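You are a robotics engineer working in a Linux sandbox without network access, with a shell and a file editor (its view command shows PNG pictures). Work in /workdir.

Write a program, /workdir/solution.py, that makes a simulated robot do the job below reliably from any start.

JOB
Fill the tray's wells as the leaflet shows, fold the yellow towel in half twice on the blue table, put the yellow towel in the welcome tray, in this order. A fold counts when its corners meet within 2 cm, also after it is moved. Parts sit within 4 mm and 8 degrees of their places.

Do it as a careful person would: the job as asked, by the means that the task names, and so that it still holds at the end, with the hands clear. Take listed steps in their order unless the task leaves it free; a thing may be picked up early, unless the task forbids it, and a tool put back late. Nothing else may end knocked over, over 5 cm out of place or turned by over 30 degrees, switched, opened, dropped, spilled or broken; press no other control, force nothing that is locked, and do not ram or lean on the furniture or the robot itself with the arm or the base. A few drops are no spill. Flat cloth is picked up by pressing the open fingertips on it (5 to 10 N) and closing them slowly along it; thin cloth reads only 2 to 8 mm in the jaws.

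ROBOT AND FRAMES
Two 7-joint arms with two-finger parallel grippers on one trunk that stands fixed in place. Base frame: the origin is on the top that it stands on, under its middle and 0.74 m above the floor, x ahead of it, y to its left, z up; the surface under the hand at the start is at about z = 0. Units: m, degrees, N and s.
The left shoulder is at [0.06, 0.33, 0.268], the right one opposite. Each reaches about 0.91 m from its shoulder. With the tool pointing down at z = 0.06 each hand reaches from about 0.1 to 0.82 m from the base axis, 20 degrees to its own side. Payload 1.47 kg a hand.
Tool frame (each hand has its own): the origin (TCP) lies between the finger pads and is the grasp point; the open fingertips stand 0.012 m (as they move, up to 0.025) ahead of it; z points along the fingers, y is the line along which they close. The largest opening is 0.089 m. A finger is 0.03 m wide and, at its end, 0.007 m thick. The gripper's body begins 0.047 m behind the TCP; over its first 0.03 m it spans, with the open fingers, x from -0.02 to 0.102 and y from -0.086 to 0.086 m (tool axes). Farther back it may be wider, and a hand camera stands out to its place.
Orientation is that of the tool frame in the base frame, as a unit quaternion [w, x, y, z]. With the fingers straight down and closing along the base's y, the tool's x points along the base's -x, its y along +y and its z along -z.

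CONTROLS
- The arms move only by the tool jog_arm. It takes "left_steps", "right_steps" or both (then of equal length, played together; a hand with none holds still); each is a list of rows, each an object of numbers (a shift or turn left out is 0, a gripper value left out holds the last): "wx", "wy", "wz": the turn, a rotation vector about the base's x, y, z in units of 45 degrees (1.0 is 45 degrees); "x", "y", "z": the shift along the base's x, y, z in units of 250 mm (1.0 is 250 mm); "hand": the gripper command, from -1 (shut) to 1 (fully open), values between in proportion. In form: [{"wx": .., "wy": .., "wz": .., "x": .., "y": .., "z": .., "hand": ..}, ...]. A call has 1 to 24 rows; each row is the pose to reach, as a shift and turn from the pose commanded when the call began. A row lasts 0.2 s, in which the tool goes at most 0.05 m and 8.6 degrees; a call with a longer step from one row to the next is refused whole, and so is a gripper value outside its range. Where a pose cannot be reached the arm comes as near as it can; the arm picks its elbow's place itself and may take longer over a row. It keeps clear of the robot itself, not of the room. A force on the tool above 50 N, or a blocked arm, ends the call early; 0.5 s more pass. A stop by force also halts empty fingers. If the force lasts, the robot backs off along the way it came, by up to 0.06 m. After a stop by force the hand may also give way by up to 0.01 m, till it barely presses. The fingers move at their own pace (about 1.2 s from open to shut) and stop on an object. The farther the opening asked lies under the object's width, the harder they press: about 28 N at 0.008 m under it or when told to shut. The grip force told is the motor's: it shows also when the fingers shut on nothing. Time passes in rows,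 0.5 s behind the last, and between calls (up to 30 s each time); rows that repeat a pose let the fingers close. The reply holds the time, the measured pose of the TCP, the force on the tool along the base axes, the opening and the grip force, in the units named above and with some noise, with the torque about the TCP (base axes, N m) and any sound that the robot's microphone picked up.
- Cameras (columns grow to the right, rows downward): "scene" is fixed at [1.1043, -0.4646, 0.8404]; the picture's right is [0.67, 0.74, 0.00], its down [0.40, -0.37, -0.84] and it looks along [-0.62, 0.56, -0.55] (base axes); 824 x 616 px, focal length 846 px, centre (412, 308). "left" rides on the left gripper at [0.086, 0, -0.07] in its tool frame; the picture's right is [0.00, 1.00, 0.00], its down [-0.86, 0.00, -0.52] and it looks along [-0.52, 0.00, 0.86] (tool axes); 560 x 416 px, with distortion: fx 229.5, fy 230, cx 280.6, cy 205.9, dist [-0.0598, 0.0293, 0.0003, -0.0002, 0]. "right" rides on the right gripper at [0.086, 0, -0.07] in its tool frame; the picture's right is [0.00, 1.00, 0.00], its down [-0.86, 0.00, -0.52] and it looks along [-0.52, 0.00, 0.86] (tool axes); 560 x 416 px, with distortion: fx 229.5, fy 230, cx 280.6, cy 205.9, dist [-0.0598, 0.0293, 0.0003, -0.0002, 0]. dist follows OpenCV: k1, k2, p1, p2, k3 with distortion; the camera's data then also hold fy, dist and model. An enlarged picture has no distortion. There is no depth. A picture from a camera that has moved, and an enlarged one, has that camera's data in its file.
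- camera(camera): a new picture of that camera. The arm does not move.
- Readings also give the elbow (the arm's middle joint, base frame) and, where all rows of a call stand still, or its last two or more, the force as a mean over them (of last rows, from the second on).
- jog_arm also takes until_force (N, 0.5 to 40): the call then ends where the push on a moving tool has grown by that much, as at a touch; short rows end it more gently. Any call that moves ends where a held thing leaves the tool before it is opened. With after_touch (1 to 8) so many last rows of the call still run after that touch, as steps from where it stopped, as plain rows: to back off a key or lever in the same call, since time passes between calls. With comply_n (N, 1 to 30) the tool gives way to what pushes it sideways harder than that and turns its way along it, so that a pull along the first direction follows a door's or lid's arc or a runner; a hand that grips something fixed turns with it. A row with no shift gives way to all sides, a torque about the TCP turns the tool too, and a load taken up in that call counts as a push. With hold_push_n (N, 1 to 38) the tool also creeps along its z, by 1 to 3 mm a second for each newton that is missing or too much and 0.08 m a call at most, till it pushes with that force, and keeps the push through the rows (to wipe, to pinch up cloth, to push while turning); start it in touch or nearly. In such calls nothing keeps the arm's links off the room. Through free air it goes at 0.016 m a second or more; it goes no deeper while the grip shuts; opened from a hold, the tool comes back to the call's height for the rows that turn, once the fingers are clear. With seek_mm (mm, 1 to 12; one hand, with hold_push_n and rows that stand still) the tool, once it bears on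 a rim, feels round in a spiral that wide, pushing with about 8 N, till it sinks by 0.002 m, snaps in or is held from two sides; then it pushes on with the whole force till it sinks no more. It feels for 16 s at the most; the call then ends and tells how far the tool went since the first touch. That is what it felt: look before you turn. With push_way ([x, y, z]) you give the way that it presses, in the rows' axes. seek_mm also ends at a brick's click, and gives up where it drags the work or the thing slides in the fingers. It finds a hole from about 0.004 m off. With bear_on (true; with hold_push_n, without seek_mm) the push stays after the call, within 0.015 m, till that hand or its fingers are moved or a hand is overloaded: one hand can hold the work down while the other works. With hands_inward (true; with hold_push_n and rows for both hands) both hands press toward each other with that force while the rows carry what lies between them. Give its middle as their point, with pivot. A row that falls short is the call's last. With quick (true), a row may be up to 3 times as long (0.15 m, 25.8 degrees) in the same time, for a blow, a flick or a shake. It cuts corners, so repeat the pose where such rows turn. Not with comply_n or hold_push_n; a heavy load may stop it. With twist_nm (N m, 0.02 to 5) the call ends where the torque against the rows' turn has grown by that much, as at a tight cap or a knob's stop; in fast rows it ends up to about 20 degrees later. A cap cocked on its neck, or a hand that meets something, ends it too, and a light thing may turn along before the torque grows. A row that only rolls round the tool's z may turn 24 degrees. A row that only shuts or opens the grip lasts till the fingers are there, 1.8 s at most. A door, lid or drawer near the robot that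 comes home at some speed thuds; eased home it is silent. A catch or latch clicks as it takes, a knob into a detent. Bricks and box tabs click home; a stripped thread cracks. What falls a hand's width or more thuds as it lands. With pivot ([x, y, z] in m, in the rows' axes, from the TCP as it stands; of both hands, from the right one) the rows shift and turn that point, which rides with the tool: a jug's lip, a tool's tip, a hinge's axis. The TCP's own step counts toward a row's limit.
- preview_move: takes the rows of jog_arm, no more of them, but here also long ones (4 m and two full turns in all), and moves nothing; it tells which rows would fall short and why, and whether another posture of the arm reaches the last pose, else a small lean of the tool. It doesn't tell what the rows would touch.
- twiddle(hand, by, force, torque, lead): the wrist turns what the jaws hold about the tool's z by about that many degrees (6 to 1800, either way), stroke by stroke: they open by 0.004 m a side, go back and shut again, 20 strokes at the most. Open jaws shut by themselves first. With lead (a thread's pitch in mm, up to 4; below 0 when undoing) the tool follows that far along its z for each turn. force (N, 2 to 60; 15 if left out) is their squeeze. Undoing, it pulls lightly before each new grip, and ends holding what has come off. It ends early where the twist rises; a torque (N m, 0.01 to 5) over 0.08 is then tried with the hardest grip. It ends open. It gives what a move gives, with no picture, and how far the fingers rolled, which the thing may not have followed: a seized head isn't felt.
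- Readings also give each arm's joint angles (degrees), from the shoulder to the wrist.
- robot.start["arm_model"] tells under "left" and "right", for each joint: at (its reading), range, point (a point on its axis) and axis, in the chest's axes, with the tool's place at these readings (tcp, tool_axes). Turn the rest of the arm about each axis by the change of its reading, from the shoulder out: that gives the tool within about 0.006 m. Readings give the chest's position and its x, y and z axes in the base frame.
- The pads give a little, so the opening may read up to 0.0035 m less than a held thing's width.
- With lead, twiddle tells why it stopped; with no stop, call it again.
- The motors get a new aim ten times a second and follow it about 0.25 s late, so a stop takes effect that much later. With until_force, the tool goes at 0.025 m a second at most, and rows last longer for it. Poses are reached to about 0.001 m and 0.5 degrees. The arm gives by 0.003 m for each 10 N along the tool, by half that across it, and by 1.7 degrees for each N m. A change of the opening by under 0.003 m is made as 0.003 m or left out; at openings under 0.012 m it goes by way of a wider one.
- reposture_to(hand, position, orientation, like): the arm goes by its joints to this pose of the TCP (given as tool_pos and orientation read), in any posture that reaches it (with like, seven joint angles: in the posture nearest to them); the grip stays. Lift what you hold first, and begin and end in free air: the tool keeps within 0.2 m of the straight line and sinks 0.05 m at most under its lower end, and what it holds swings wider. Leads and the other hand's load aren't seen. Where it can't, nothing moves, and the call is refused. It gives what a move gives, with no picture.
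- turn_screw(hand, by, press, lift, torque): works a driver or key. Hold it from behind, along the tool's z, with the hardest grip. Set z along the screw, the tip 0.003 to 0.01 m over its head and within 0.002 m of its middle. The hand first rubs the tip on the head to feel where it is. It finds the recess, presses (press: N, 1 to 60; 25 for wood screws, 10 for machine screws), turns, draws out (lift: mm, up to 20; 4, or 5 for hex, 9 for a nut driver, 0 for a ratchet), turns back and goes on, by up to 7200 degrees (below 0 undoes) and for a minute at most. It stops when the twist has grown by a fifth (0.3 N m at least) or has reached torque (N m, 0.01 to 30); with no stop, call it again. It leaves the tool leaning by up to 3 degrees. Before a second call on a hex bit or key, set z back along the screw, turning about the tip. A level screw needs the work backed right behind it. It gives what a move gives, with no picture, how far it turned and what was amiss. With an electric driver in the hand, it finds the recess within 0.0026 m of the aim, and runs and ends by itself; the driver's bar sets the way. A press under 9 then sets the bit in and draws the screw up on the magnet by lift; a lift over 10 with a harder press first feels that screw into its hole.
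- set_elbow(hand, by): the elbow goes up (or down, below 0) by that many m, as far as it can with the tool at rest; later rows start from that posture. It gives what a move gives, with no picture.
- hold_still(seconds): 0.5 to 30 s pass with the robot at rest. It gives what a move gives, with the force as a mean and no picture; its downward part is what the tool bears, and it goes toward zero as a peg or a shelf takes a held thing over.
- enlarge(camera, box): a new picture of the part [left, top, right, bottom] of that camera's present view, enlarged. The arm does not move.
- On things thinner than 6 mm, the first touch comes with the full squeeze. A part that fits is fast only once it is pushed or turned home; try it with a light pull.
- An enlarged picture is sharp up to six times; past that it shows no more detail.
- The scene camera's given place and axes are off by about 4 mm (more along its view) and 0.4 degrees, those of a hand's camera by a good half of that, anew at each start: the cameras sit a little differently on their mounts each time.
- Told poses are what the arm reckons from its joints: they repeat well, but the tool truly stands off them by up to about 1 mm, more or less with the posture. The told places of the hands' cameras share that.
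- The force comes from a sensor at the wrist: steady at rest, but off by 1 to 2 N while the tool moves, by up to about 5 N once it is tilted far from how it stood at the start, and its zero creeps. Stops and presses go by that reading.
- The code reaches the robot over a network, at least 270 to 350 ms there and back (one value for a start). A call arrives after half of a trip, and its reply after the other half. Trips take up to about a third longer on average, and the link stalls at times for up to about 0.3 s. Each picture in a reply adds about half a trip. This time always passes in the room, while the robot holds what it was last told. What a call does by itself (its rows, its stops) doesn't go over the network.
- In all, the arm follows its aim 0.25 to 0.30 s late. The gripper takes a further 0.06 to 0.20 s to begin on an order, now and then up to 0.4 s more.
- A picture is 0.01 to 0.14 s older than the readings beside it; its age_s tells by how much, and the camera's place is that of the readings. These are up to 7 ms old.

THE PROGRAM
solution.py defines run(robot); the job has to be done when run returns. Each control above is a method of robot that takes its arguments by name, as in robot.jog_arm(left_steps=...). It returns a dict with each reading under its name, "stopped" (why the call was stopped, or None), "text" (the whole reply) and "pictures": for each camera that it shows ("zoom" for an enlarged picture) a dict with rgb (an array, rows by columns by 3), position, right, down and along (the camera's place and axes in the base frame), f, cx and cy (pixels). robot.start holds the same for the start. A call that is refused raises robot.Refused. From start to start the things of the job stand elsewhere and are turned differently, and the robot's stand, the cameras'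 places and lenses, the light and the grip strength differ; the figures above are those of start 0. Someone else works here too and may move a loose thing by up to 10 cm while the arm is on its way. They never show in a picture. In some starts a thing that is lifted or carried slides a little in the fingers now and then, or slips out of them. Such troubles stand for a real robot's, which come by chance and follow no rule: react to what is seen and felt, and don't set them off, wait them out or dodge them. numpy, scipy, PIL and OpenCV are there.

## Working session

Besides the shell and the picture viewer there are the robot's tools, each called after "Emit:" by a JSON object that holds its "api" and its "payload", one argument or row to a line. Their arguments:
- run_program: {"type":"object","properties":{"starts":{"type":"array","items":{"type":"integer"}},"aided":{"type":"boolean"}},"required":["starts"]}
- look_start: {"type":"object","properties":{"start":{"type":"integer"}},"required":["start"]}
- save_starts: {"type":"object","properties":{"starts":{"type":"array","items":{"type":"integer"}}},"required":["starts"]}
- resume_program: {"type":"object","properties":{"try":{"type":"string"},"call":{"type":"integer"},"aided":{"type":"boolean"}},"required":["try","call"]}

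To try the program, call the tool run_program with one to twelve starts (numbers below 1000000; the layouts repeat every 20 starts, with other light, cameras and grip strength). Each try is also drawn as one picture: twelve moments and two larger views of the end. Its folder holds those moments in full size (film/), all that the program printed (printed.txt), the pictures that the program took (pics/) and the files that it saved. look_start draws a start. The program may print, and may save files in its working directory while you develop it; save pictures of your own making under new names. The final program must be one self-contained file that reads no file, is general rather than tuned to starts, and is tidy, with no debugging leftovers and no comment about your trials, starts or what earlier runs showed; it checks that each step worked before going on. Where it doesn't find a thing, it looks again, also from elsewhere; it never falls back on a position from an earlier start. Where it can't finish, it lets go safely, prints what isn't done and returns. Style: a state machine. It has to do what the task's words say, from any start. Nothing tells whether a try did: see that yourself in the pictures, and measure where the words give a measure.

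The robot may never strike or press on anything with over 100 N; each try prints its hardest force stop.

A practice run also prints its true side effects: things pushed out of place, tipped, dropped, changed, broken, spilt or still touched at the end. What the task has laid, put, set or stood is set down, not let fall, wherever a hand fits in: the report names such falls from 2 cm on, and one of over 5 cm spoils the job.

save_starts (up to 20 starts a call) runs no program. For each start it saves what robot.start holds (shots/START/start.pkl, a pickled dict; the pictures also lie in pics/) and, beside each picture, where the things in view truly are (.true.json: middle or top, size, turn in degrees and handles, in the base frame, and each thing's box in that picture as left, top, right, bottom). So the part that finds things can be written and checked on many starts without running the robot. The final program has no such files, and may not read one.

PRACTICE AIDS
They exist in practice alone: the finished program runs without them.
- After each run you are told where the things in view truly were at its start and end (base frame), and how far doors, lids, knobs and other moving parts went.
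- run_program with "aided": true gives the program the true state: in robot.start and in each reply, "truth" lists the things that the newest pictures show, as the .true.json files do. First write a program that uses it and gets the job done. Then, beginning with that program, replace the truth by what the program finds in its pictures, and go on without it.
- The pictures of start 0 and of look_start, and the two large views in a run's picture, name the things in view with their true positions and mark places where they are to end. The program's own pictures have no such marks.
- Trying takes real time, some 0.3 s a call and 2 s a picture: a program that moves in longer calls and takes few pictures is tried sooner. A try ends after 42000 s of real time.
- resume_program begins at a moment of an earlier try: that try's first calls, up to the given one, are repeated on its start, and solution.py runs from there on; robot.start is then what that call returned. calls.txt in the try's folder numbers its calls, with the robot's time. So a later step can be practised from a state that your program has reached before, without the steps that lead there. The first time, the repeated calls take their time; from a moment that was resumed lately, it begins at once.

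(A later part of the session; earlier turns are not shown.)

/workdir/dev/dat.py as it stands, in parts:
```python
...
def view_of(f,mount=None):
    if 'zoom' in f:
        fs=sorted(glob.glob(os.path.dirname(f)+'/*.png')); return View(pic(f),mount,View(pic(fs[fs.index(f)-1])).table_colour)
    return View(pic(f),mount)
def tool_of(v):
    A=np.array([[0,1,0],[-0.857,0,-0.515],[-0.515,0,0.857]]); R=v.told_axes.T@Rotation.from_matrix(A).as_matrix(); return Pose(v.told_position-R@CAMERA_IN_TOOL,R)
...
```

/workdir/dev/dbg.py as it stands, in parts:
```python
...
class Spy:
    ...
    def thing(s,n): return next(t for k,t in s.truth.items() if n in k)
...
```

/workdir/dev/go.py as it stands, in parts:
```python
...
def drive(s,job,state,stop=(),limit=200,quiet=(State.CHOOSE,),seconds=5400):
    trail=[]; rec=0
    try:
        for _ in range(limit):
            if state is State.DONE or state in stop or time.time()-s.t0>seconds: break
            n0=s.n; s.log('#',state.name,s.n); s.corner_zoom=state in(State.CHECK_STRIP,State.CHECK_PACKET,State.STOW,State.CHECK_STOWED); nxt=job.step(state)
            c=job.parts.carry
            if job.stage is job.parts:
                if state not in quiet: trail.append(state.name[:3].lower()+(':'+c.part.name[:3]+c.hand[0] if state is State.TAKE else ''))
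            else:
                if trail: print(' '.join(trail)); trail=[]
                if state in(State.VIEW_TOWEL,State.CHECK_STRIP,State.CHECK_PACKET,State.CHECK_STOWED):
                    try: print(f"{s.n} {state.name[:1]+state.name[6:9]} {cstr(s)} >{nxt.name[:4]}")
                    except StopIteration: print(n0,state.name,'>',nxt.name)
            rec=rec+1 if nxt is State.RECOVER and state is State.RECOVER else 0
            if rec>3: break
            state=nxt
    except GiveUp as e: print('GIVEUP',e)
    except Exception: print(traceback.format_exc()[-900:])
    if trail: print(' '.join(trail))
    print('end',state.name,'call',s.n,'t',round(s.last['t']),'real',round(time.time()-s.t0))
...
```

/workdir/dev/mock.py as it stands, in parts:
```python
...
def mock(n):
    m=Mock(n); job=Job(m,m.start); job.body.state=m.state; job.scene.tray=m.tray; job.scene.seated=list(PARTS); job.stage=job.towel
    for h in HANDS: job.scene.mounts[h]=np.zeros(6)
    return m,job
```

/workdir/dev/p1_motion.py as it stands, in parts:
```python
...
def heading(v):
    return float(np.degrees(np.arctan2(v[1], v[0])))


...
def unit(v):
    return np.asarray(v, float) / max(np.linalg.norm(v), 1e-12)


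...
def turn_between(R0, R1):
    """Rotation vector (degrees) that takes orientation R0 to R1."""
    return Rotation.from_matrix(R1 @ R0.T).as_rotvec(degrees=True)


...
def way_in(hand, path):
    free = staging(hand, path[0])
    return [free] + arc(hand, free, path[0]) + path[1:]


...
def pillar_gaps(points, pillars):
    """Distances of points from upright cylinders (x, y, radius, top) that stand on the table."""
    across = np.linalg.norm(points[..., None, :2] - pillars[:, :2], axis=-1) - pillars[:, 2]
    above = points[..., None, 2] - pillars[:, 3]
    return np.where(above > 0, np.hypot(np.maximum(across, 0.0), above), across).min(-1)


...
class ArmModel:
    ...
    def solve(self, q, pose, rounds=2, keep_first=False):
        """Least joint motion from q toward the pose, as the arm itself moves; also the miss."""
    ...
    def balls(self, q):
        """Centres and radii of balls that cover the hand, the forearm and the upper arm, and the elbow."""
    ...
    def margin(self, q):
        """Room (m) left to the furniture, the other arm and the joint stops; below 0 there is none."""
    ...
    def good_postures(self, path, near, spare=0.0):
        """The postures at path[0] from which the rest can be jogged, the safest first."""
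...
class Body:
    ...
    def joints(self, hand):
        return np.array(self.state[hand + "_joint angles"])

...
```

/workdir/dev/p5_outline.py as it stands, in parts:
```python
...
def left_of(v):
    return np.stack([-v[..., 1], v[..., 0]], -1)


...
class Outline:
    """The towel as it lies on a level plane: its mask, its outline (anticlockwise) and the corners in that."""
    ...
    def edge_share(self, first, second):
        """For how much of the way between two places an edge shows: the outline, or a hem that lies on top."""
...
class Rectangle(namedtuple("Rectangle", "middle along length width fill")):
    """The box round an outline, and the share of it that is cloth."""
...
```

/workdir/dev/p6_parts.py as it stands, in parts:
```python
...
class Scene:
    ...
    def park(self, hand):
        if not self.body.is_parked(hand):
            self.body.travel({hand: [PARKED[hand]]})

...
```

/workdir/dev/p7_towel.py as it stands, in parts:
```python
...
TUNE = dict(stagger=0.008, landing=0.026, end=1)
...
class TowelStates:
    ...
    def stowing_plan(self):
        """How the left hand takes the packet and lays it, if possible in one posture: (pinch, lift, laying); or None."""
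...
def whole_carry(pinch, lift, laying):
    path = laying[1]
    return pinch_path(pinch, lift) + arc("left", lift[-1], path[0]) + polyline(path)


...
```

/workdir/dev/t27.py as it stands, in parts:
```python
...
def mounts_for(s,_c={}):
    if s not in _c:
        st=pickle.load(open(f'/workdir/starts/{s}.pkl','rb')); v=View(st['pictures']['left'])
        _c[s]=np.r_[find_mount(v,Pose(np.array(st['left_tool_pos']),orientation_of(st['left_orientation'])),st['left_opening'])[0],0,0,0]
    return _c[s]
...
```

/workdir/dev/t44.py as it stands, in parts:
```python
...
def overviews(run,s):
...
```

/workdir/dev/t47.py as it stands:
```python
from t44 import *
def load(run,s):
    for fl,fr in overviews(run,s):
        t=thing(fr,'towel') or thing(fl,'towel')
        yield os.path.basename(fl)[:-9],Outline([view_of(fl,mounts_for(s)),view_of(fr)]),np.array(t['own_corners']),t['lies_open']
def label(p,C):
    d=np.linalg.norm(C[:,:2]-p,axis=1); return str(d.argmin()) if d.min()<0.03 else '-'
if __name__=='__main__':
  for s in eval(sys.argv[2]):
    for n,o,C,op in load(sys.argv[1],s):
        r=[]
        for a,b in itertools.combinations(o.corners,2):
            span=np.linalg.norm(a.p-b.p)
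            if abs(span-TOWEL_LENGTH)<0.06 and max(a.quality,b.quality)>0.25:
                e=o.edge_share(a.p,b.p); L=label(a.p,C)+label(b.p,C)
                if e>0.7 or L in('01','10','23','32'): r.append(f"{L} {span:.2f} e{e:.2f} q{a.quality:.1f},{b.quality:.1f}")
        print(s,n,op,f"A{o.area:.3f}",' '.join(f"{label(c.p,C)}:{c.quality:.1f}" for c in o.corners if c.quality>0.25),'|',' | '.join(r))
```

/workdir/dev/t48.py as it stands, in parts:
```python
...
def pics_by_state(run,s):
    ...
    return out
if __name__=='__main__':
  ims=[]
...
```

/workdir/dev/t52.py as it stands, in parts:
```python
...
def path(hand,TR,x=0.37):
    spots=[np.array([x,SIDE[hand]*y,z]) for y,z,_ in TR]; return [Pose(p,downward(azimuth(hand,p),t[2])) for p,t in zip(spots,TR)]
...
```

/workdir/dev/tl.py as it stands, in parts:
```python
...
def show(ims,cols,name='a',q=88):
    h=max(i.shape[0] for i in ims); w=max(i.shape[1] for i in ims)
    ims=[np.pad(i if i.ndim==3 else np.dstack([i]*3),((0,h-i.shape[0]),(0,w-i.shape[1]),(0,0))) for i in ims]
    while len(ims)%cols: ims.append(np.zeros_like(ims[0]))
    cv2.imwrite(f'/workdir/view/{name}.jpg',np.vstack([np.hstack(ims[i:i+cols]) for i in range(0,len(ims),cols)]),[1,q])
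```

```bash
cd /workdir/runs; for s in 28 26; do echo == $s; awk '/^# STOW/{c++} c==1' 044_start$s/log.txt | cut -c1-230; done; ls 044_start28/pics | grep png | tail -12
```

```text
== 28
# STOW 243
244 t=488/2932 preview_move {'left_steps': 24}  every row is in reach
245 t=492/2937 jog_arm {'left_steps': 2}  |l [0.4019, 0.2225, 0.0961] o=0.0783 F=[-0.3, 0.0, 0.7] e=0.06
246 t=492/2939 camera {'camera': 'left'} 
247 t=492/2941 enlarge {'camera': 'left', 'box': [147, 98, 291, 206]} 
248 t=494/2949 jog_arm {'left_steps': 2}  |l [0.4014, 0.22, 0.0512] o=0.0783 F=[-0.6, 0.2, 0.3] e=0.11
249 t=496/2982 jog_arm {'left_steps': 9, 'until_force': 5}  |l [0.403, 0.2195, 0.0307] o=0.0781 F=[-1.2, -0.8, 4.4] e=0.13 stopped in row 7 (left hand): the force on the tool changed by as much as was asked; the commanded pose now
250 t=500/3059 jog_arm {'left_steps': 10, 'hold_push_n': 8}  |l [0.4055, 0.1893, 0.0386] o=0.0211 F=[-1.9, -1.3, 12.4] e=0.13
251 t=504/3159 jog_arm {'left_steps': 11}  |l [0.4038, 0.0396, 0.3659] o=0.0187 F=[-0.2, 0.2, -0.3] e=0.07
252 t=504/3169 preview_move {'left_steps': 24}  every row is in reach
253 t=509/3288 jog_arm {'left_steps': 14}  |l [0.3149, 0.612, 0.3702] o=0.0185 F=[-0.1, -0.2, -0.4] e=0.02
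254 t=509/3302 camera {'camera': 'left'} 
255 t=509/3318 enlarge {'camera': 'left', 'box': [187, 134, 331, 242]} 
256 t=515/3472 jog_arm {'left_steps': 22}  |l [0.3103, 0.6649, 0.0551] o=0.0176 F=[-1.6, 0.8, 3.6] e=0.11
257 t=516/3511 jog_arm {'left_steps': 10, 'until_force': 3}  |l [0.3106, 0.6645, 0.0544] o=0.0176 F=[-0.1, 0.6, 2.6] e=0.11 stopped in row 3 (left hand): the force on the tool changed by as much as was asked; the commanded pose no
258 t=519/3565 jog_arm {'left_steps': 7}  |l [0.3012, 0.6968, 0.0359] o=0.0889 F=[0.1, -0.9, 1.5] e=0.12
259 t=521/3592 jog_arm {'left_steps': 3}  |l [0.3011, 0.6965, 0.155] o=0.0884 F=[-0.4, -0.2, 0.6] e=0.09
260 t=521/3594 camera {'camera': 'left'} 
261 t=521/3597 enlarge {'camera': 'left', 'box': [202, 82, 346, 190]} 
# CHECK_STOWED 261
262 t=521/3599 preview_move {'left_steps': 4}  every row is in reach
263 t=524/3604 jog_arm {'left_steps': 3}  |l [0.321, 0.6032, 0.2303] o=0.0884 F=[-0.1, 0.1, 0.3] e=0.06
264 t=524/3606 camera {'camera': 'left'} 
== 26
# STOW 270
271 t=499/3384 preview_move {'left_steps': 24}  every row is in reach
272 t=503/3389 jog_arm {'left_steps': 2}  |l [0.4268, 0.2271, 0.0961] o=0.0778 F=[-0.4, -0.5, 0.3] e=0.09
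273 t=503/3392 camera {'camera': 'left'} 
274 t=503/3394 enlarge {'camera': 'left', 'box': [150, 107, 294, 215]} 
275 t=505/3401 jog_arm {'left_steps': 2}  |l [0.4267, 0.2273, 0.0514] o=0.0778 F=[0.0, -0.4, 0.4] e=0.13
276 t=507/3434 jog_arm {'left_steps': 9, 'until_force': 5}  |l [0.4277, 0.2272, 0.0304] o=0.0785 F=[-0.4, -0.8, 3.7] e=0.15 stopped in row 7 (left hand): the force on the tool changed by as much as was asked; the commanded pose no
277 t=510/3504 jog_arm {'left_steps': 10, 'hold_push_n': 8}  |l [0.4295, 0.1976, 0.0369] o=0.0194 F=[-1.9, 1.5, 14.4] e=0.16
278 t=514/3568 jog_arm {'left_steps': 11}  |l [0.4235, 0.0458, 0.3656] o=0.0184 F=[0.2, -0.7, -0.6] e=0.08
279 t=514/3574 preview_move {'left_steps': 24}  every row is in reach
280 t=520/3689 jog_arm {'left_steps': 23}  |l [0.1894, 0.6513, 0.3707] o=0.0151 F=[0.0, -0.1, -0.4] e=0.05
281 t=520/3695 camera {'camera': 'left'} 
282 t=520/3705 enlarge {'camera': 'left', 'box': [186, 148, 330, 256]} 
283 t=526/3813 jog_arm {'left_steps': 22}  |l [0.1547, 0.6069, 0.0537] o=0.0133 F=[-0.4, -0.4, 1.2] e=0.06
284 t=527/3842 jog_arm {'left_steps': 10, 'until_force': 3}  |l [0.155, 0.6079, 0.0522] o=0.0133 F=[-0.6, -0.2, 2.5] e=0.06 stopped in row 3 (left hand): the force on the tool changed by as much as was asked; the commanded pose no
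285 t=530/3885 jog_arm {'left_steps': 7}  |l [0.1445, 0.5749, 0.0347] o=0.0889 F=[0.0, 0.0, 1.2] e=0.06
286 t=532/3906 jog_arm {'left_steps': 3}  |l [0.1445, 0.5752, 0.1545] o=0.0889 F=[-0.1, -0.7, 0.1] e=0.03
287 t=532/3908 camera {'camera': 'left'} 
288 t=532/3911 enlarge {'camera': 'left', 'box': [188, 88, 332, 196]} 
# CHECK_STOWED 288
289 t=532/3912 preview_move {'left_steps': 23}  every row is in reach
290 t=540/3928 jog_arm {'left_steps': 22}  |l [0.234, 0.6452, 0.2294] o=0.0889 F=[-0.2, -0.5, -0.1] e=0.03
291 t=540/3930 camera {'camera': 'left'} 
267_left.png
277_left.png
280_left.png
283_left.png
284_zoom.png
288_left.png
289_zoom.png
296_left.png
297_zoom.png
303_left.png
304_zoom.png
307_left.png
```

```bash
cd /workdir; cat dev/mm.py | head -20; python3 - <<'E'
import sys; sys.path.insert(0,'/workdir/dev')
from t48 import *
ims=[]
for s in (28,26,29,21):
    P=pics_by_state('044',s); k=max(i for i,(st,fs) in enumerate(P) if st=='STOW'); fs=P[k][1]+(P[k+1][1] if k+1<len(P) else [])
    fs=[f for f in fs if 'left' in f][:4]
    for f in fs:
        t=thing(f,'towel'); print(s,os.path.basename(f),t and (np.array(t['own_corners'])*1000).round().astype(int).tolist(), (tool_of(view_of(f)).p*1000).round())
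    ims+=[cv2.resize(cv2.imread(f),(420,312),interpolation=cv2.INTER_AREA) for f in fs]+[np.zeros((312,420,3),np.uint8)]*(4-len(fs))
show(ims,4)
E
```

```text
import sys,glob,cv2,numpy as np,os
cols=int(sys.argv[1]); fs=[]
for a in sys.argv[2:]:
    run,pat,sl=(a.split('/')+['',':'])[:3]; sl=sl or ':'
    for d in (sorted(glob.glob(f'/workdir/runs/{run}*'),key=lambda d:int(d.split('start')[1])) if run!='last' else sorted(glob.glob('/workdir/runs/*'))[-1:]):
        f=[f for f in sorted(glob.glob(d+'/pics/*.png')) if not os.path.basename(f).startswith('000') and any(p in os.path.basename(f) for p in pat.split(','))]
        try: x=eval('f['+sl+']')
        except IndexError: continue
        fs+=x if isinstance(x,list) else [x]
w=int(os.environ.get('W',1600))//cols; h=w*3//4; ims=[]
for f in fs:
    im=cv2.resize(cv2.imread(f),(w,h),interpolation=cv2.INTER_AREA); cv2.putText(im,f.split('/')[3].replace('_start','s')+' '+os.path.basename(f)[:-4],(4,16),0,0.5,(0,0,255),1); ims.append(im)
while len(ims)%cols: ims.append(np.zeros_like(ims[0]))
cv2.imwrite('/workdir/view/a.jpg',np.vstack([np.hstack(ims[i:i+cols]) for i in range(0,len(ims),cols)]),[1,88]); print(len(fs))
28 288_left.png [[436, 265, 14], [435, 268, 8], [438, 262, 3], [433, 266, 24]] [401. 222.  97.]
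28 296_left.png [[348, 631, 341], [347, 628, 335], [348, 624, 336], [338, 638, 344]] [315. 611. 371.]
28 303_left.png [[326, 728, 18], [337, 694, 9], [338, 688, 10], [321, 731, 28]] [301. 696. 156.]
28 307_left.png [[326, 728, 18], [337, 694, 9], [338, 688, 10], [321, 731, 28]] [321. 602. 231.]
26 315_left.png [[457, 267, 14], [455, 274, 7], [459, 267, 3], [455, 263, 26]] [427. 227.  98.]
26 323_left.png [[160, 651, 342], [164, 639, 329], [165, 650, 318], [161, 652, 359]] [190. 651. 371.]
26 330_left.png [[116, 573, 20], [114, 563, 13], [117, 558, 9], [113, 571, 31]] [146. 575. 156.]
26 334_left.png [[116, 573, 20], [114, 563, 13], [117, 558, 9], [113, 571, 31]] [234. 645. 231.]
29 319_left.png [[463, 263, 14], [452, 273, 9], [457, 266, 3], [462, 260, 25]] [405.  73.  95.]
29 327_left.png [[306, 713, 186], [335, 691, 172], [350, 705, 174], [297, 719, 200]] [296. 657. 371.]
29 333_left.png [[216, 749, 19], [223, 735, 14], [234, 747, 9], [222, 749, 30]] [359. 613. 157.]
29 336_left.png [[216, 749, 19], [223, 735, 14], [234, 747, 9], [222, 749, 30]] [318. 638. 232.]
21 565_left.png [[441, 262, 12], [441, 269, 19], [446, 245, 21], [444, 258, 4]] [394.  63.  95.]
21 576_left.png [[217, 674, 189], [263, 669, 187], [255, 657, 222], [208, 683, 180]] [258. 735. 371.]
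21 582_left.png [[336, 604, 17], [347, 613, 23], [316, 607, 24], [325, 612, 9]] [170. 724. 154.]
```

View /workdir/view/a.jpg

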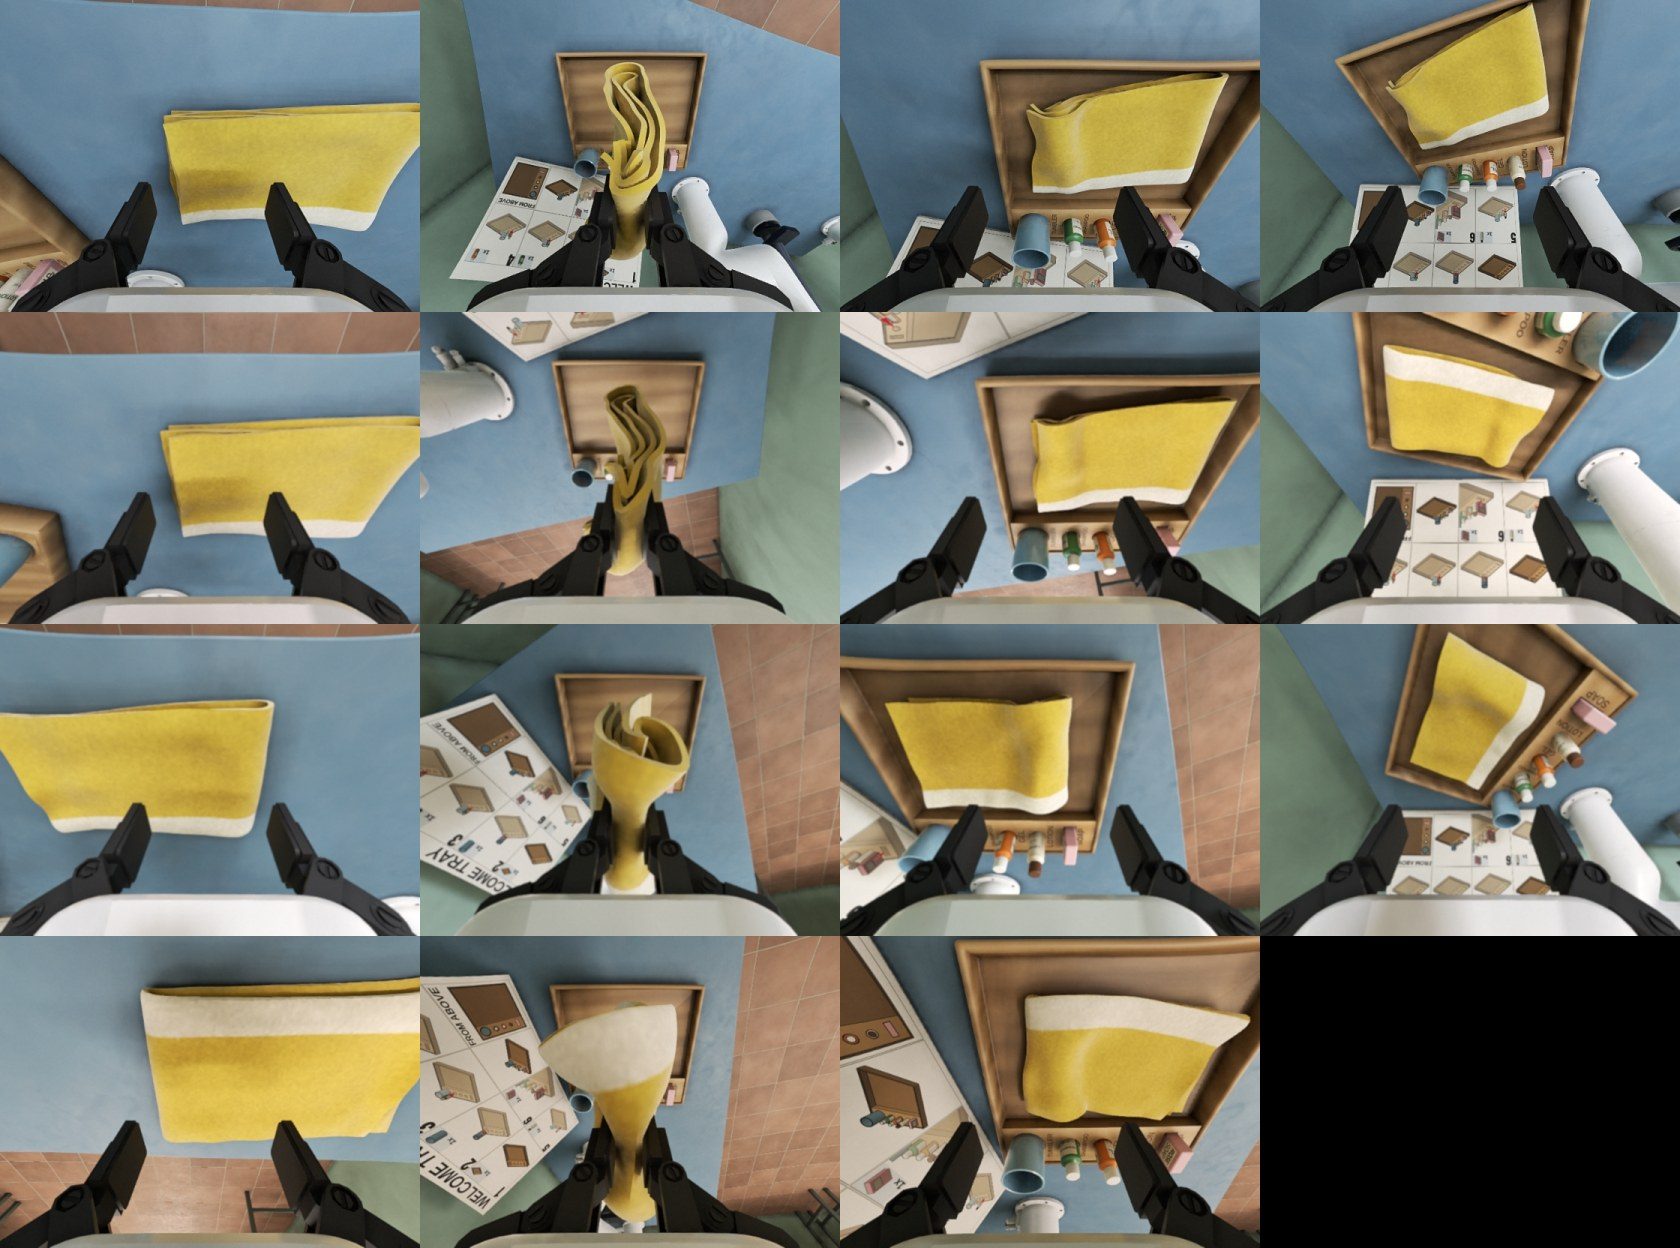

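```bash
cd /workdir/dev; sed -i 's/    show(ims,4)/    show([cv2.resize(i,None,fx=0.78,fy=0.78,interpolation=cv2.INTER_AREA) for i in ims],6)/' t44.py; python3 t44.py 044 20/:6 21/:11 23/:7 26/:7 28/:5 29/:5
```

```text
(no output)
```

View /workdir/view/a.jpg

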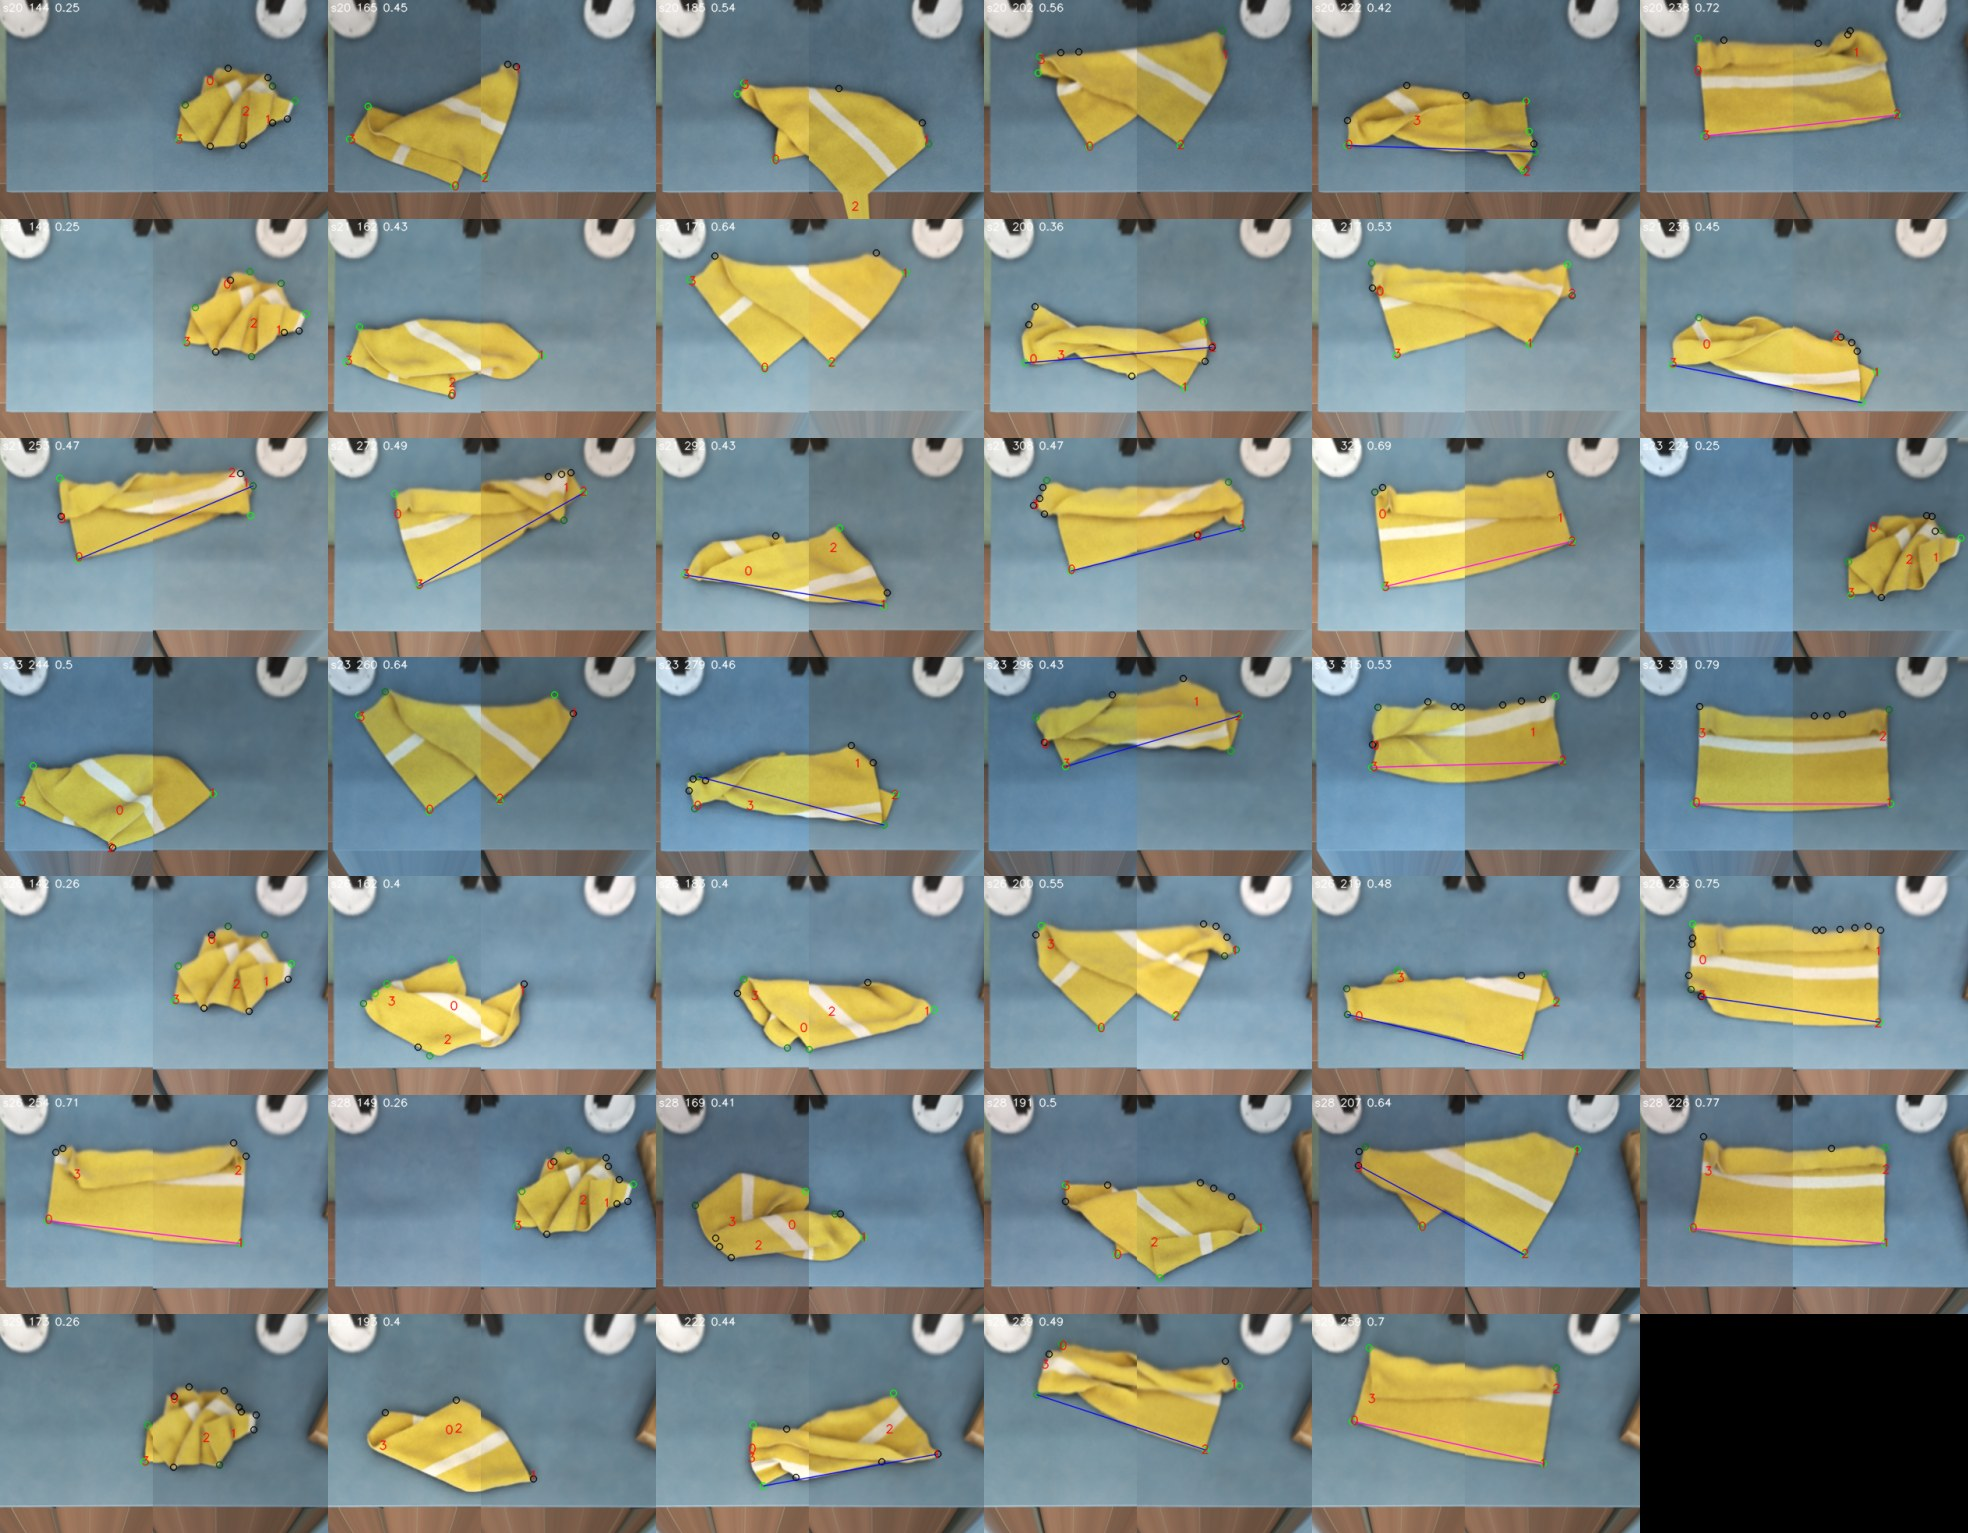

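```bash
cd /workdir/dev; cat > t53.py <<'E'
from t47 import *
for s,ks in ((20,(3,)),(21,(2,4)),(23,(2,)),(26,(3,)),(28,(3,))):
    L=overviews('044',s)
    for k in ks:
        fl,fr=L[k]; o=Outline([view_of(fl,mounts_for(s)),view_of(fr)]); C=np.array(thing(fr,'towel')['own_corners']); r=[]
        for l,rr in itertools.permutations(o.corners,2):
            span,along=np.linalg.norm(l.p-rr.p),unit(l.p-rr.p); inf=((l.p-o.points)@left_of(along)).max()
            cr=max(l.quality*(-l.sides[0]@along>0.9),rr.quality*(rr.sides[1]@along>0.9))
            if span>0.38 and along[1]>0.5 and inf<0.2 and cr>0.5: r.append(f"{label(l.p,C)}{label(rr.p,C)} {span:.2f} e{o.edge_share(l.p,rr.p):.2f} f{inf:.2f}")
        print(s,k,' | '.join(r))
E
python3 t53.py; cd ../runs; for s in 20 26 28 29; do awk '/^# DRAW/{c++} c==1' 044_start$s/log.txt | grep hold_push | head -3| cut -c1-140; done; awk '/^# SPREAD/{c++} c==8' 044_start23/log.txt | head -8 | cut -c1-250;  grep -n -B4 "left the tool" 044_start23/log.txt | cut -c1-200
```

```text
20 3 2- 0.41 e1.00 f0.11 | 2- 0.39 e0.89 f0.15 | 23 0.43 e1.00 f0.13 | -0 0.45 e0.60 f0.15
21 2 23 0.42 e0.85 f0.10 | 2- 0.41 e1.00 f0.13 | 10 0.44 e0.68 f0.08 | -0 0.41 e0.53 f0.11
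21 4 10 0.43 e1.00 f0.14 | 1- 0.46 e0.79 f0.18 | 23 0.48 e0.81 f0.08 | -3 0.50 e0.77 f0.13
23 2 23 0.42 e0.84 f0.12 | 2- 0.40 e1.00 f0.14 | 10 0.45 e0.70 f0.08 | -0 0.44 e0.59 f0.11
26 3 2- 0.42 e1.00 f0.13 | 2- 0.41 e1.00 f0.12 | 10 0.40 e0.74 f0.07 | -0 0.40 e0.81 f0.08 | -0 0.40 e0.83 f0.10
28 3 23 0.48 e1.00 f0.06 | 2- 0.49 e0.74 f0.09 | 2- 0.50 e0.85 f0.08 | 10 0.45 e0.43 f0.18
126 t=227/848 jog_arm {'right_steps': 8, 'hold_push_n': 8}  |r [0.3531, 0.122, 0.0328] o=0.0061 F=[-0.4, -0.6, 9.8] e=0.19
125 t=222/806 jog_arm {'right_steps': 8, 'hold_push_n': 8}  |r [0.285, 0.1219, 0.0316] o=0.0079 F=[-0.4, 0.4, 7.9] e=0.17
129 t=257/932 jog_arm {'right_steps': 8, 'hold_push_n': 8}  |r [0.3302, 0.1502, 0.0326] o=0.004 F=[-0.4, -0.1, 7.8] e=0.19
151 t=274/977 jog_arm {'right_steps': 8, 'hold_push_n': 8}  |r [0.3704, 0.035, 0.0327] o=0.0061 F=[-0.5, -1.2, 9.6] e=0.18
# SPREAD 438
439 t=787/4768 reposture_to {'hand': 'left'}  |l [0.459, 0.1439, 0.2593] o=0.0448 F=[-0.1, -0.3, -0.3] e=0.11
# RECOVER 439
440 t=789/4770 hold_still {'seconds': 0.5} 
441 t=790/4772 jog_arm {'left_steps': 1, 'right_steps': 1}  |l [0.4589, 0.1439, 0.2596] o=0.0496 F=[0.1, -0.4, -0.1] e=0.11 |r [0.4499, -0.1695, 0.3305] o=0.0503 F=[-0.3, -0.5, 0.1] e=0.12
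# VIEW_TOWEL 441
442 t=792/4776 jog_arm {'left_steps': 5, 'right_steps': 5}  |l [0.4492, 0.17, 0.3306] o=0.0448 F=[0.0, -0.5, 0.1] e=0.11 |r [0.4499, -0.1709, 0.3295] o=0.0451 F=[-0.2, -0.7, 0.6] e=0.11
443 t=792/4777 camera {'camera': 'left'} 
108-90 t=166/572 jog_arm {'left_steps': 1}  |l [0.3264, 0.0107, 0.0559] o=0.0285 F=[-0.1, 0.1, 0.3] e=0.14
109-91 t=168/584 jog_arm {'left_steps': 8}  |l [0.327, 0.0099, 0.1705] o=0.0285 F=[-0.1, 0.2, -0.3] e=0.06
110-# SEAT 91
111-92 t=168/585 preview_move {'left_steps': 19}  every row is in reach
112:93 t=170/593 jog_arm {'left_steps': 15}  |l [0.4101, 0.1244, 0.1722] o=0.0211 F=[-0.2, 0.2, 0.0] e=0.06 heard: thud stopped in row 4 (left hand): the held thing left the tool; the commanded pose i
--
443-384 t=688/4336 jog_arm {'left_steps': 11, 'until_force': 5}  |l [0.3977, -0.0513, 0.0427] o=0.0451 F=[0.0, 0.1, 3.7] e=0.19 stopped in row 6 (left hand): the force on the tool changed by as much a
444-385 t=690/4350 jog_arm {'left_steps': 8, 'hold_push_n': 8}  |l [0.3923, -0.0694, 0.0413] o=0.0022 F=[-0.4, 1.4, 7.6] e=0.19
445-386 t=692/4360 jog_arm {'left_steps': 4}  |l [0.391, -0.0709, 0.1957] o=0.0019 F=[0.1, -0.4, -0.2] e=0.14
446-387 t=692/4363 preview_move {'left_steps': 24}  every row is in reach
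447:388 t=695/4374 jog_arm {'left_steps': 6}  |l [0.3701, -0.1503, 0.3604] o=0.0 F=[0.3, -0.5, 0.1] e=0.13 stopped in row 6 (left hand): the held thing left the tool; the commanded pose is now the mea
--
676-586 t=1047/6166 jog_arm {'left_steps': 11, 'until_force': 5}  |l [0.4288, -0.0183, 0.0361] o=0.0455 F=[0.4, 0.1, 3.1] e=0.20 stopped in row 8 (left hand): the force on the tool changed by as much 
677-587 t=1050/6228 jog_arm {'left_steps': 8, 'hold_push_n': 8}  |l [0.4235, -0.0396, 0.035] o=0.0041 F=[-0.8, 0.1, 10.7] e=0.20
678-588 t=1052/6261 jog_arm {'left_steps': 5}  |l [0.4219, -0.0362, 0.1934] o=0.003 F=[0.3, -0.9, -1.0] e=0.14
679-589 t=1052/6265 preview_move {'left_steps': 24}  every row is in reach
680:590 t=1054/6295 jog_arm {'left_steps': 6}  |l [0.378, -0.1367, 0.3394] o=0.0004 F=[0.6, -0.6, -0.6] e=0.13 stopped in row 6 (left hand): the held thing left the tool; the commanded pose is now the
```

```bash
cd /workdir/dev; cat > t54.py <<'E'
from t48 import *
def cases(runs=(('044',(20,21,23,26,28,29)),('037',(0,2,4,7,10,13)))):
    for run,ss in runs:
        for s in ss:
            for st,fs in pics_by_state(run,s):
                if st in('CHECK_STRIP','CHECK_PACKET'):
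                    for i,f in enumerate(fs):
                        if 'zoom' in f and i and tool_of(view_of(fs[i-1])).p[2]<0.13: yield run,s,st,fs[i-1],f
if __name__=='__main__':
    ims=[]
    for run,s,st,f,z in cases():
        v=view_of(f); C=np.array(thing(f,'towel')['own_corners']); d=np.linalg.norm(C-v.position,axis=1); c=C[d<d.min()+0.06]
        D=np.linalg.norm(c[:,None,:2]-c[:,:2],axis=2).max()*1000
        if st=='CHECK_STRIP' and D<13: continue
        im=cv2.resize(cv2.imread(z),(280,210),interpolation=cv2.INTER_AREA); cv2.putText(im,f"{run[1:]}s{s} {st[6:9]} {D:.0f}",(3,14),0,0.5,(0,0,255),1,cv2.LINE_AA); ims.append(im)
    show(ims,6)
E
python3 t54.py
```

```text
(no output)
```

View /workdir/view/a.jpg

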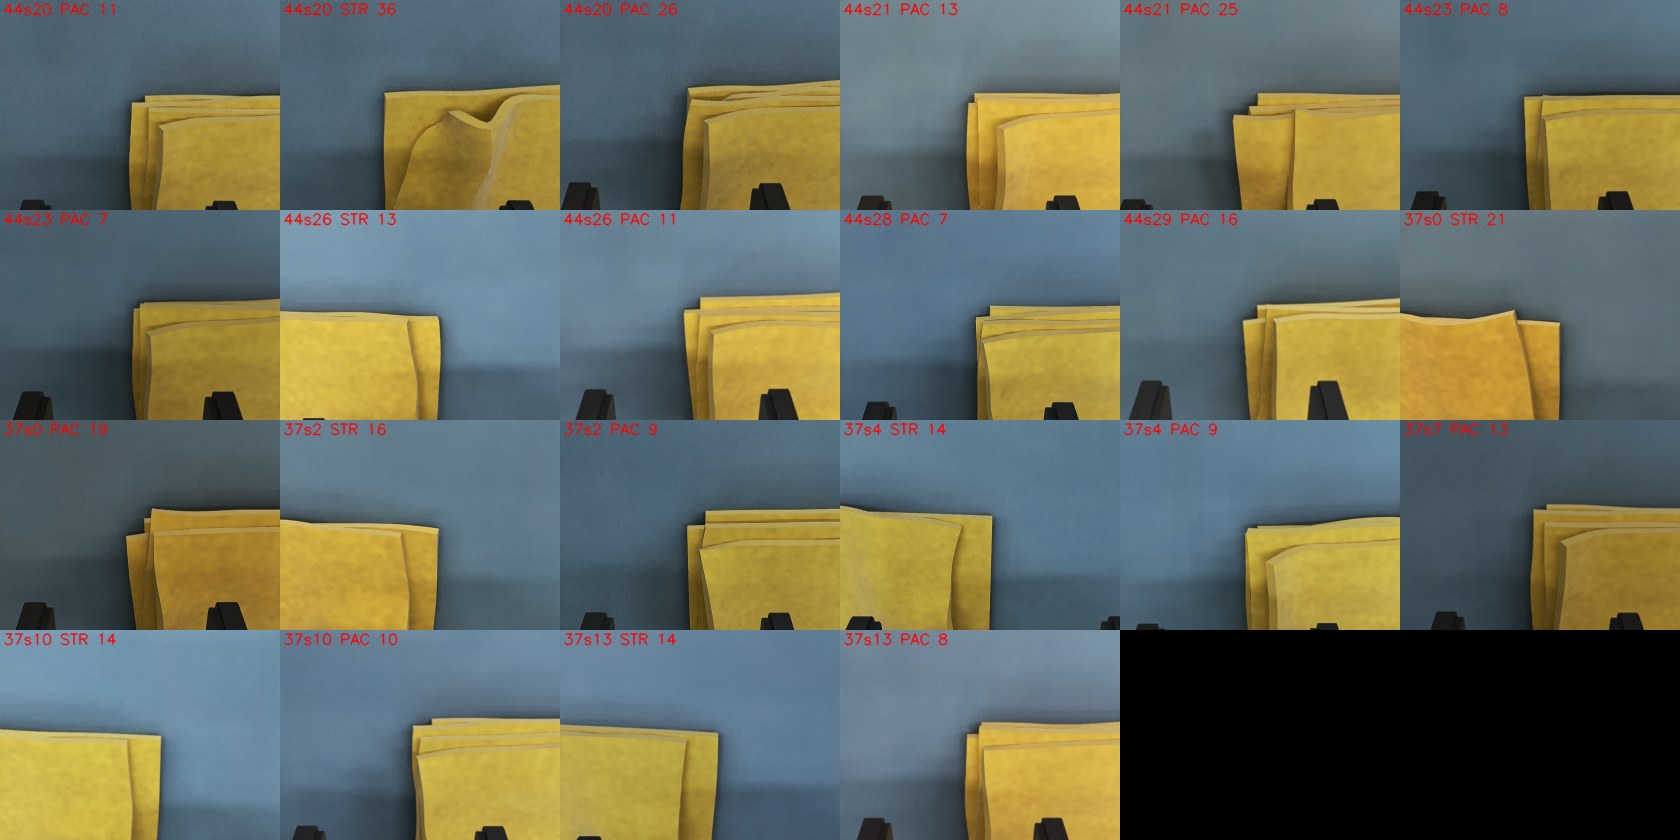

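```bash
cd /workdir/dev; grep -h "^259 " ../runs/044_start20/log.txt | cut -c1-400; cat > t55.py <<'E'
from mock import *
import p7_towel
for n,end,mid in ((0,1,(0.372,0.135)),(1,-1,(0.372,0.13)),(3,-1,(0.372,0.13))):
    p7_towel.TUNE['end']=end
    m,job=mock(n); T=job.towel; B=job.body; job.scene.park('right'); job.scene.park('left')
    T.packet=Rectangle(np.array(mid),np.array([0.,1.]),0.256,0.17,1.); plan=T.stowing_plan(); way=way_in('left',whole_carry(*plan)); arm=B.arm('left')
    q=arm.good_postures(way,B.joints('left'))[:1]; idx=np.unique(np.linspace(0,len(way)-1,24).round().astype(int)); print(n,len(way))
    for k,P in enumerate(way):
        q,_=arm.solve(q,P)
        if k in idx[13:]:
            c,r,pts=arm.balls(q); g=pillar_gaps(c[0],GUARDS)-r
            print('  row',list(idx).index(k)+1,P.p.round(2),round(heading(P.R[:,0])),'turn',turn_between(way[0].R,P.R).round(),'q',q[0].round(),'mg %.3f'%arm.margin(q)[0],'guard %.3f ball %d'%(g[:16].min(),g[:16].argmin()))
E
python3 t55.py
```

```text
259 t=479/3206 preview_move {'left_steps': 24}  left hand would fall short: row 18, 19, 20, 21, 22, 23, 24 (row 18: the arm would meet the robot's body; short by 0.029 m and 0.0 degrees; another pos
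0 67
  row 14 [0.33 0.55 0.37] 140 turn [  0.   0. 140.] q [-72. -27.  24. 117.  11.  88.  90.] mg 0.081 guard 0.212 ball 1
  row 15 [0.26 0.59 0.37] 162 turn [  0.   0. 162.] q [-79. -30.  19. 119.   9.  89. 100.] mg 0.087 guard 0.198 ball 1
  row 16 [0.2  0.62 0.37] -175 turn [  -0.   -0. -175.] q [-86. -32.  15. 122.   8.  89. 111.] mg 0.083 guard 0.187 ball 1
  row 17 [0.15 0.69 0.36] -168 turn [  -0.   -0. -168.] q [-91. -22.  12. 115.   4.  86. 112.] mg 0.101 guard 0.231 ball 1
  row 18 [0.14 0.72 0.29] -168 turn [  -0.   -0. -168.] q [-92. -16.  12. 122.   3.  74. 110.] mg 0.102 guard 0.223 ball 13
  row 19 [0.14 0.7  0.2 ] -168 turn [  -0.   -0. -168.] q [-91. -16.  13. 137.   4.  59. 111.] mg 0.100 guard 0.172 ball 12
  row 20 [0.16 0.62 0.13] -168 turn [  -0.   -0. -168.] q [-87. -25.  16. 157.   9.  47. 113.] mg 0.073 guard 0.093 ball 11
  row 21 [0.16 0.61 0.12] -168 turn [   2.  -20. -167.] q [-88. -14.  13. 150.  11.  57. 110.] mg 0.072 guard 0.122 ball 12
  row 22 [0.17 0.59 0.09] -168 turn [   5.  -51. -161.] q [-89.   3.  11. 139.  14.  71. 106.] mg 0.068 guard 0.150 ball 1
  row 23 [0.17 0.57 0.05] -168 turn [   3.  -31. -165.] q [-86.  -5.  13. 153.  14.  50. 108.] mg 0.062 guard 0.104 ball 12
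  row 24 [0.17 0.56 0.05] -168 turn [  -0.   -0. -168.] q [-81. -21.  21. 171.  15.  30. 117.] mg 0.036 guard 0.027 ball 11
1 68
  row 14 [0.41 0.51 0.37] -40 turn [  0.   0. 125.] q [  0. -17. -23. 110.  -7.  86. -61.] mg 0.042 guard 0.254 ball 14
  row 15 [0.4  0.56 0.37] -18 turn [  0.   0. 147.] q [ -5. -14. -25. 107.  -6.  86. -46.] mg 0.057 guard 0.256 ball 14
  row 16 [0.38 0.6  0.37] 4 turn [  0.   0. 169.] q [ -9. -13. -27. 105.  -6.  86. -32.] mg 0.067 guard 0.257 ball 14
  row 17 [0.35 0.65 0.37] 26 turn [  -0.   -0. -169.] q [-14. -11. -30. 103.  -5.  86. -17.] mg 0.074 guard 0.258 ball 14
  row 18 [0.31 0.69 0.37] 49 turn [  -0.   -0. -147.] q [-19.  -9. -33. 101.  -5.  86.  -2.] mg 0.080 guard 0.260 ball 14
  row 19 [0.29 0.71 0.37] 63 turn [  -0.   -0. -132.] q [-21.  -7. -35. 100.  -4.  86.   7.] mg 0.083 guard 0.260 ball 15
  row 20 [0.29 0.72 0.37] 78 turn [  -0.   -0. -117.] q [-22.  -6. -35.  99.  -3.  85.  21.] mg 0.090 guard 0.260 ball 15
  row 21 [0.35 0.68 0.32] 78 turn [  -0.   -0. -117.] q [-19.  -5. -30. 105.  -2.  78.  30.] mg 0.102 guard 0.249 ball 14
  row 22 [0.35 0.68 0.21] 78 turn [  -0.   -0. -117.] q [-19.  -1. -31. 121.  -1.  60.  28.] mg 0.118 guard 0.215 ball 13
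  row 23 [0.29 0.7  0.15] 78 turn [  -0.   -0. -117.] q [-23.  -1. -35. 132.  -1.  49.  21.] mg 0.114 guard 0.182 ball 13
  row 24 [0.21 0.71 0.07] 78 turn [  -0.   -0. -117.] q [-29.   6. -39. 140.   7.  35.   4.] mg 0.116 guard 0.156 ball 12
3 74
  row 14 [0.41 0.52 0.37] -16 turn [  0.   0. 149.] q [ -4. -16. -20. 109.  -6.  86. -39.] mg 0.047 guard 0.255 ball 14
  row 15 [0.4  0.56 0.37] 6 turn [  0.   0. 171.] q [ -8. -13. -22. 106.  -5.  86. -24.] mg 0.066 guard 0.257 ball 14
  row 16 [0.38 0.62 0.37] 36 turn [  -0.   -0. -159.] q [-14. -10. -25. 104.  -4.  86.  -3.] mg 0.079 guard 0.259 ball 14
  row 17 [0.35 0.66 0.37] 58 turn [  -0.   -0. -137.] q [-18.  -8. -27. 102.  -4.  86.  13.] mg 0.085 guard 0.260 ball 14
  row 18 [0.32 0.69 0.37] 80 turn [  -0.   -0. -115.] q [-22.  -6. -30. 100.  -3.  86.  29.] mg 0.091 guard 0.260 ball 15
  row 19 [0.28 0.73 0.37] 103 turn [ -0.  -0. -92.] q [-26.  -4. -33.  98.  -2.  86.  44.] mg 0.096 guard 0.260 ball 15
  row 20 [0.24 0.76 0.37] 125 turn [  0.   0. -70.] q [-30.  -2. -36.  96.  -1.  86.  59.] mg 0.101 guard 0.259 ball 15
  row 21 [0.35 0.79 0.36] 125 turn [  0.   0. -70.] q [-31.  17. -35.  76.  10.  89.  61.] mg 0.088 guard 0.249 ball 15
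  row 22 [0.35 0.79 0.21] 125 turn [  0.   0. -70.] q [-29.  18. -34. 100.  11.  65.  60.] mg 0.136 guard 0.236 ball 15
  row 23 [0.3  0.76 0.15] 125 turn [  0.   0. -70.] q [-27.  11. -35. 120.   8.  51.  58.] mg 0.144 guard 0.211 ball 14
  row 24 [0.23 0.71 0.07] 125 turn [  0.   0. -70.] q [-29.   7. -37. 139.   7.  35.  54.] mg 0.116 guard 0.158 ball 13
```

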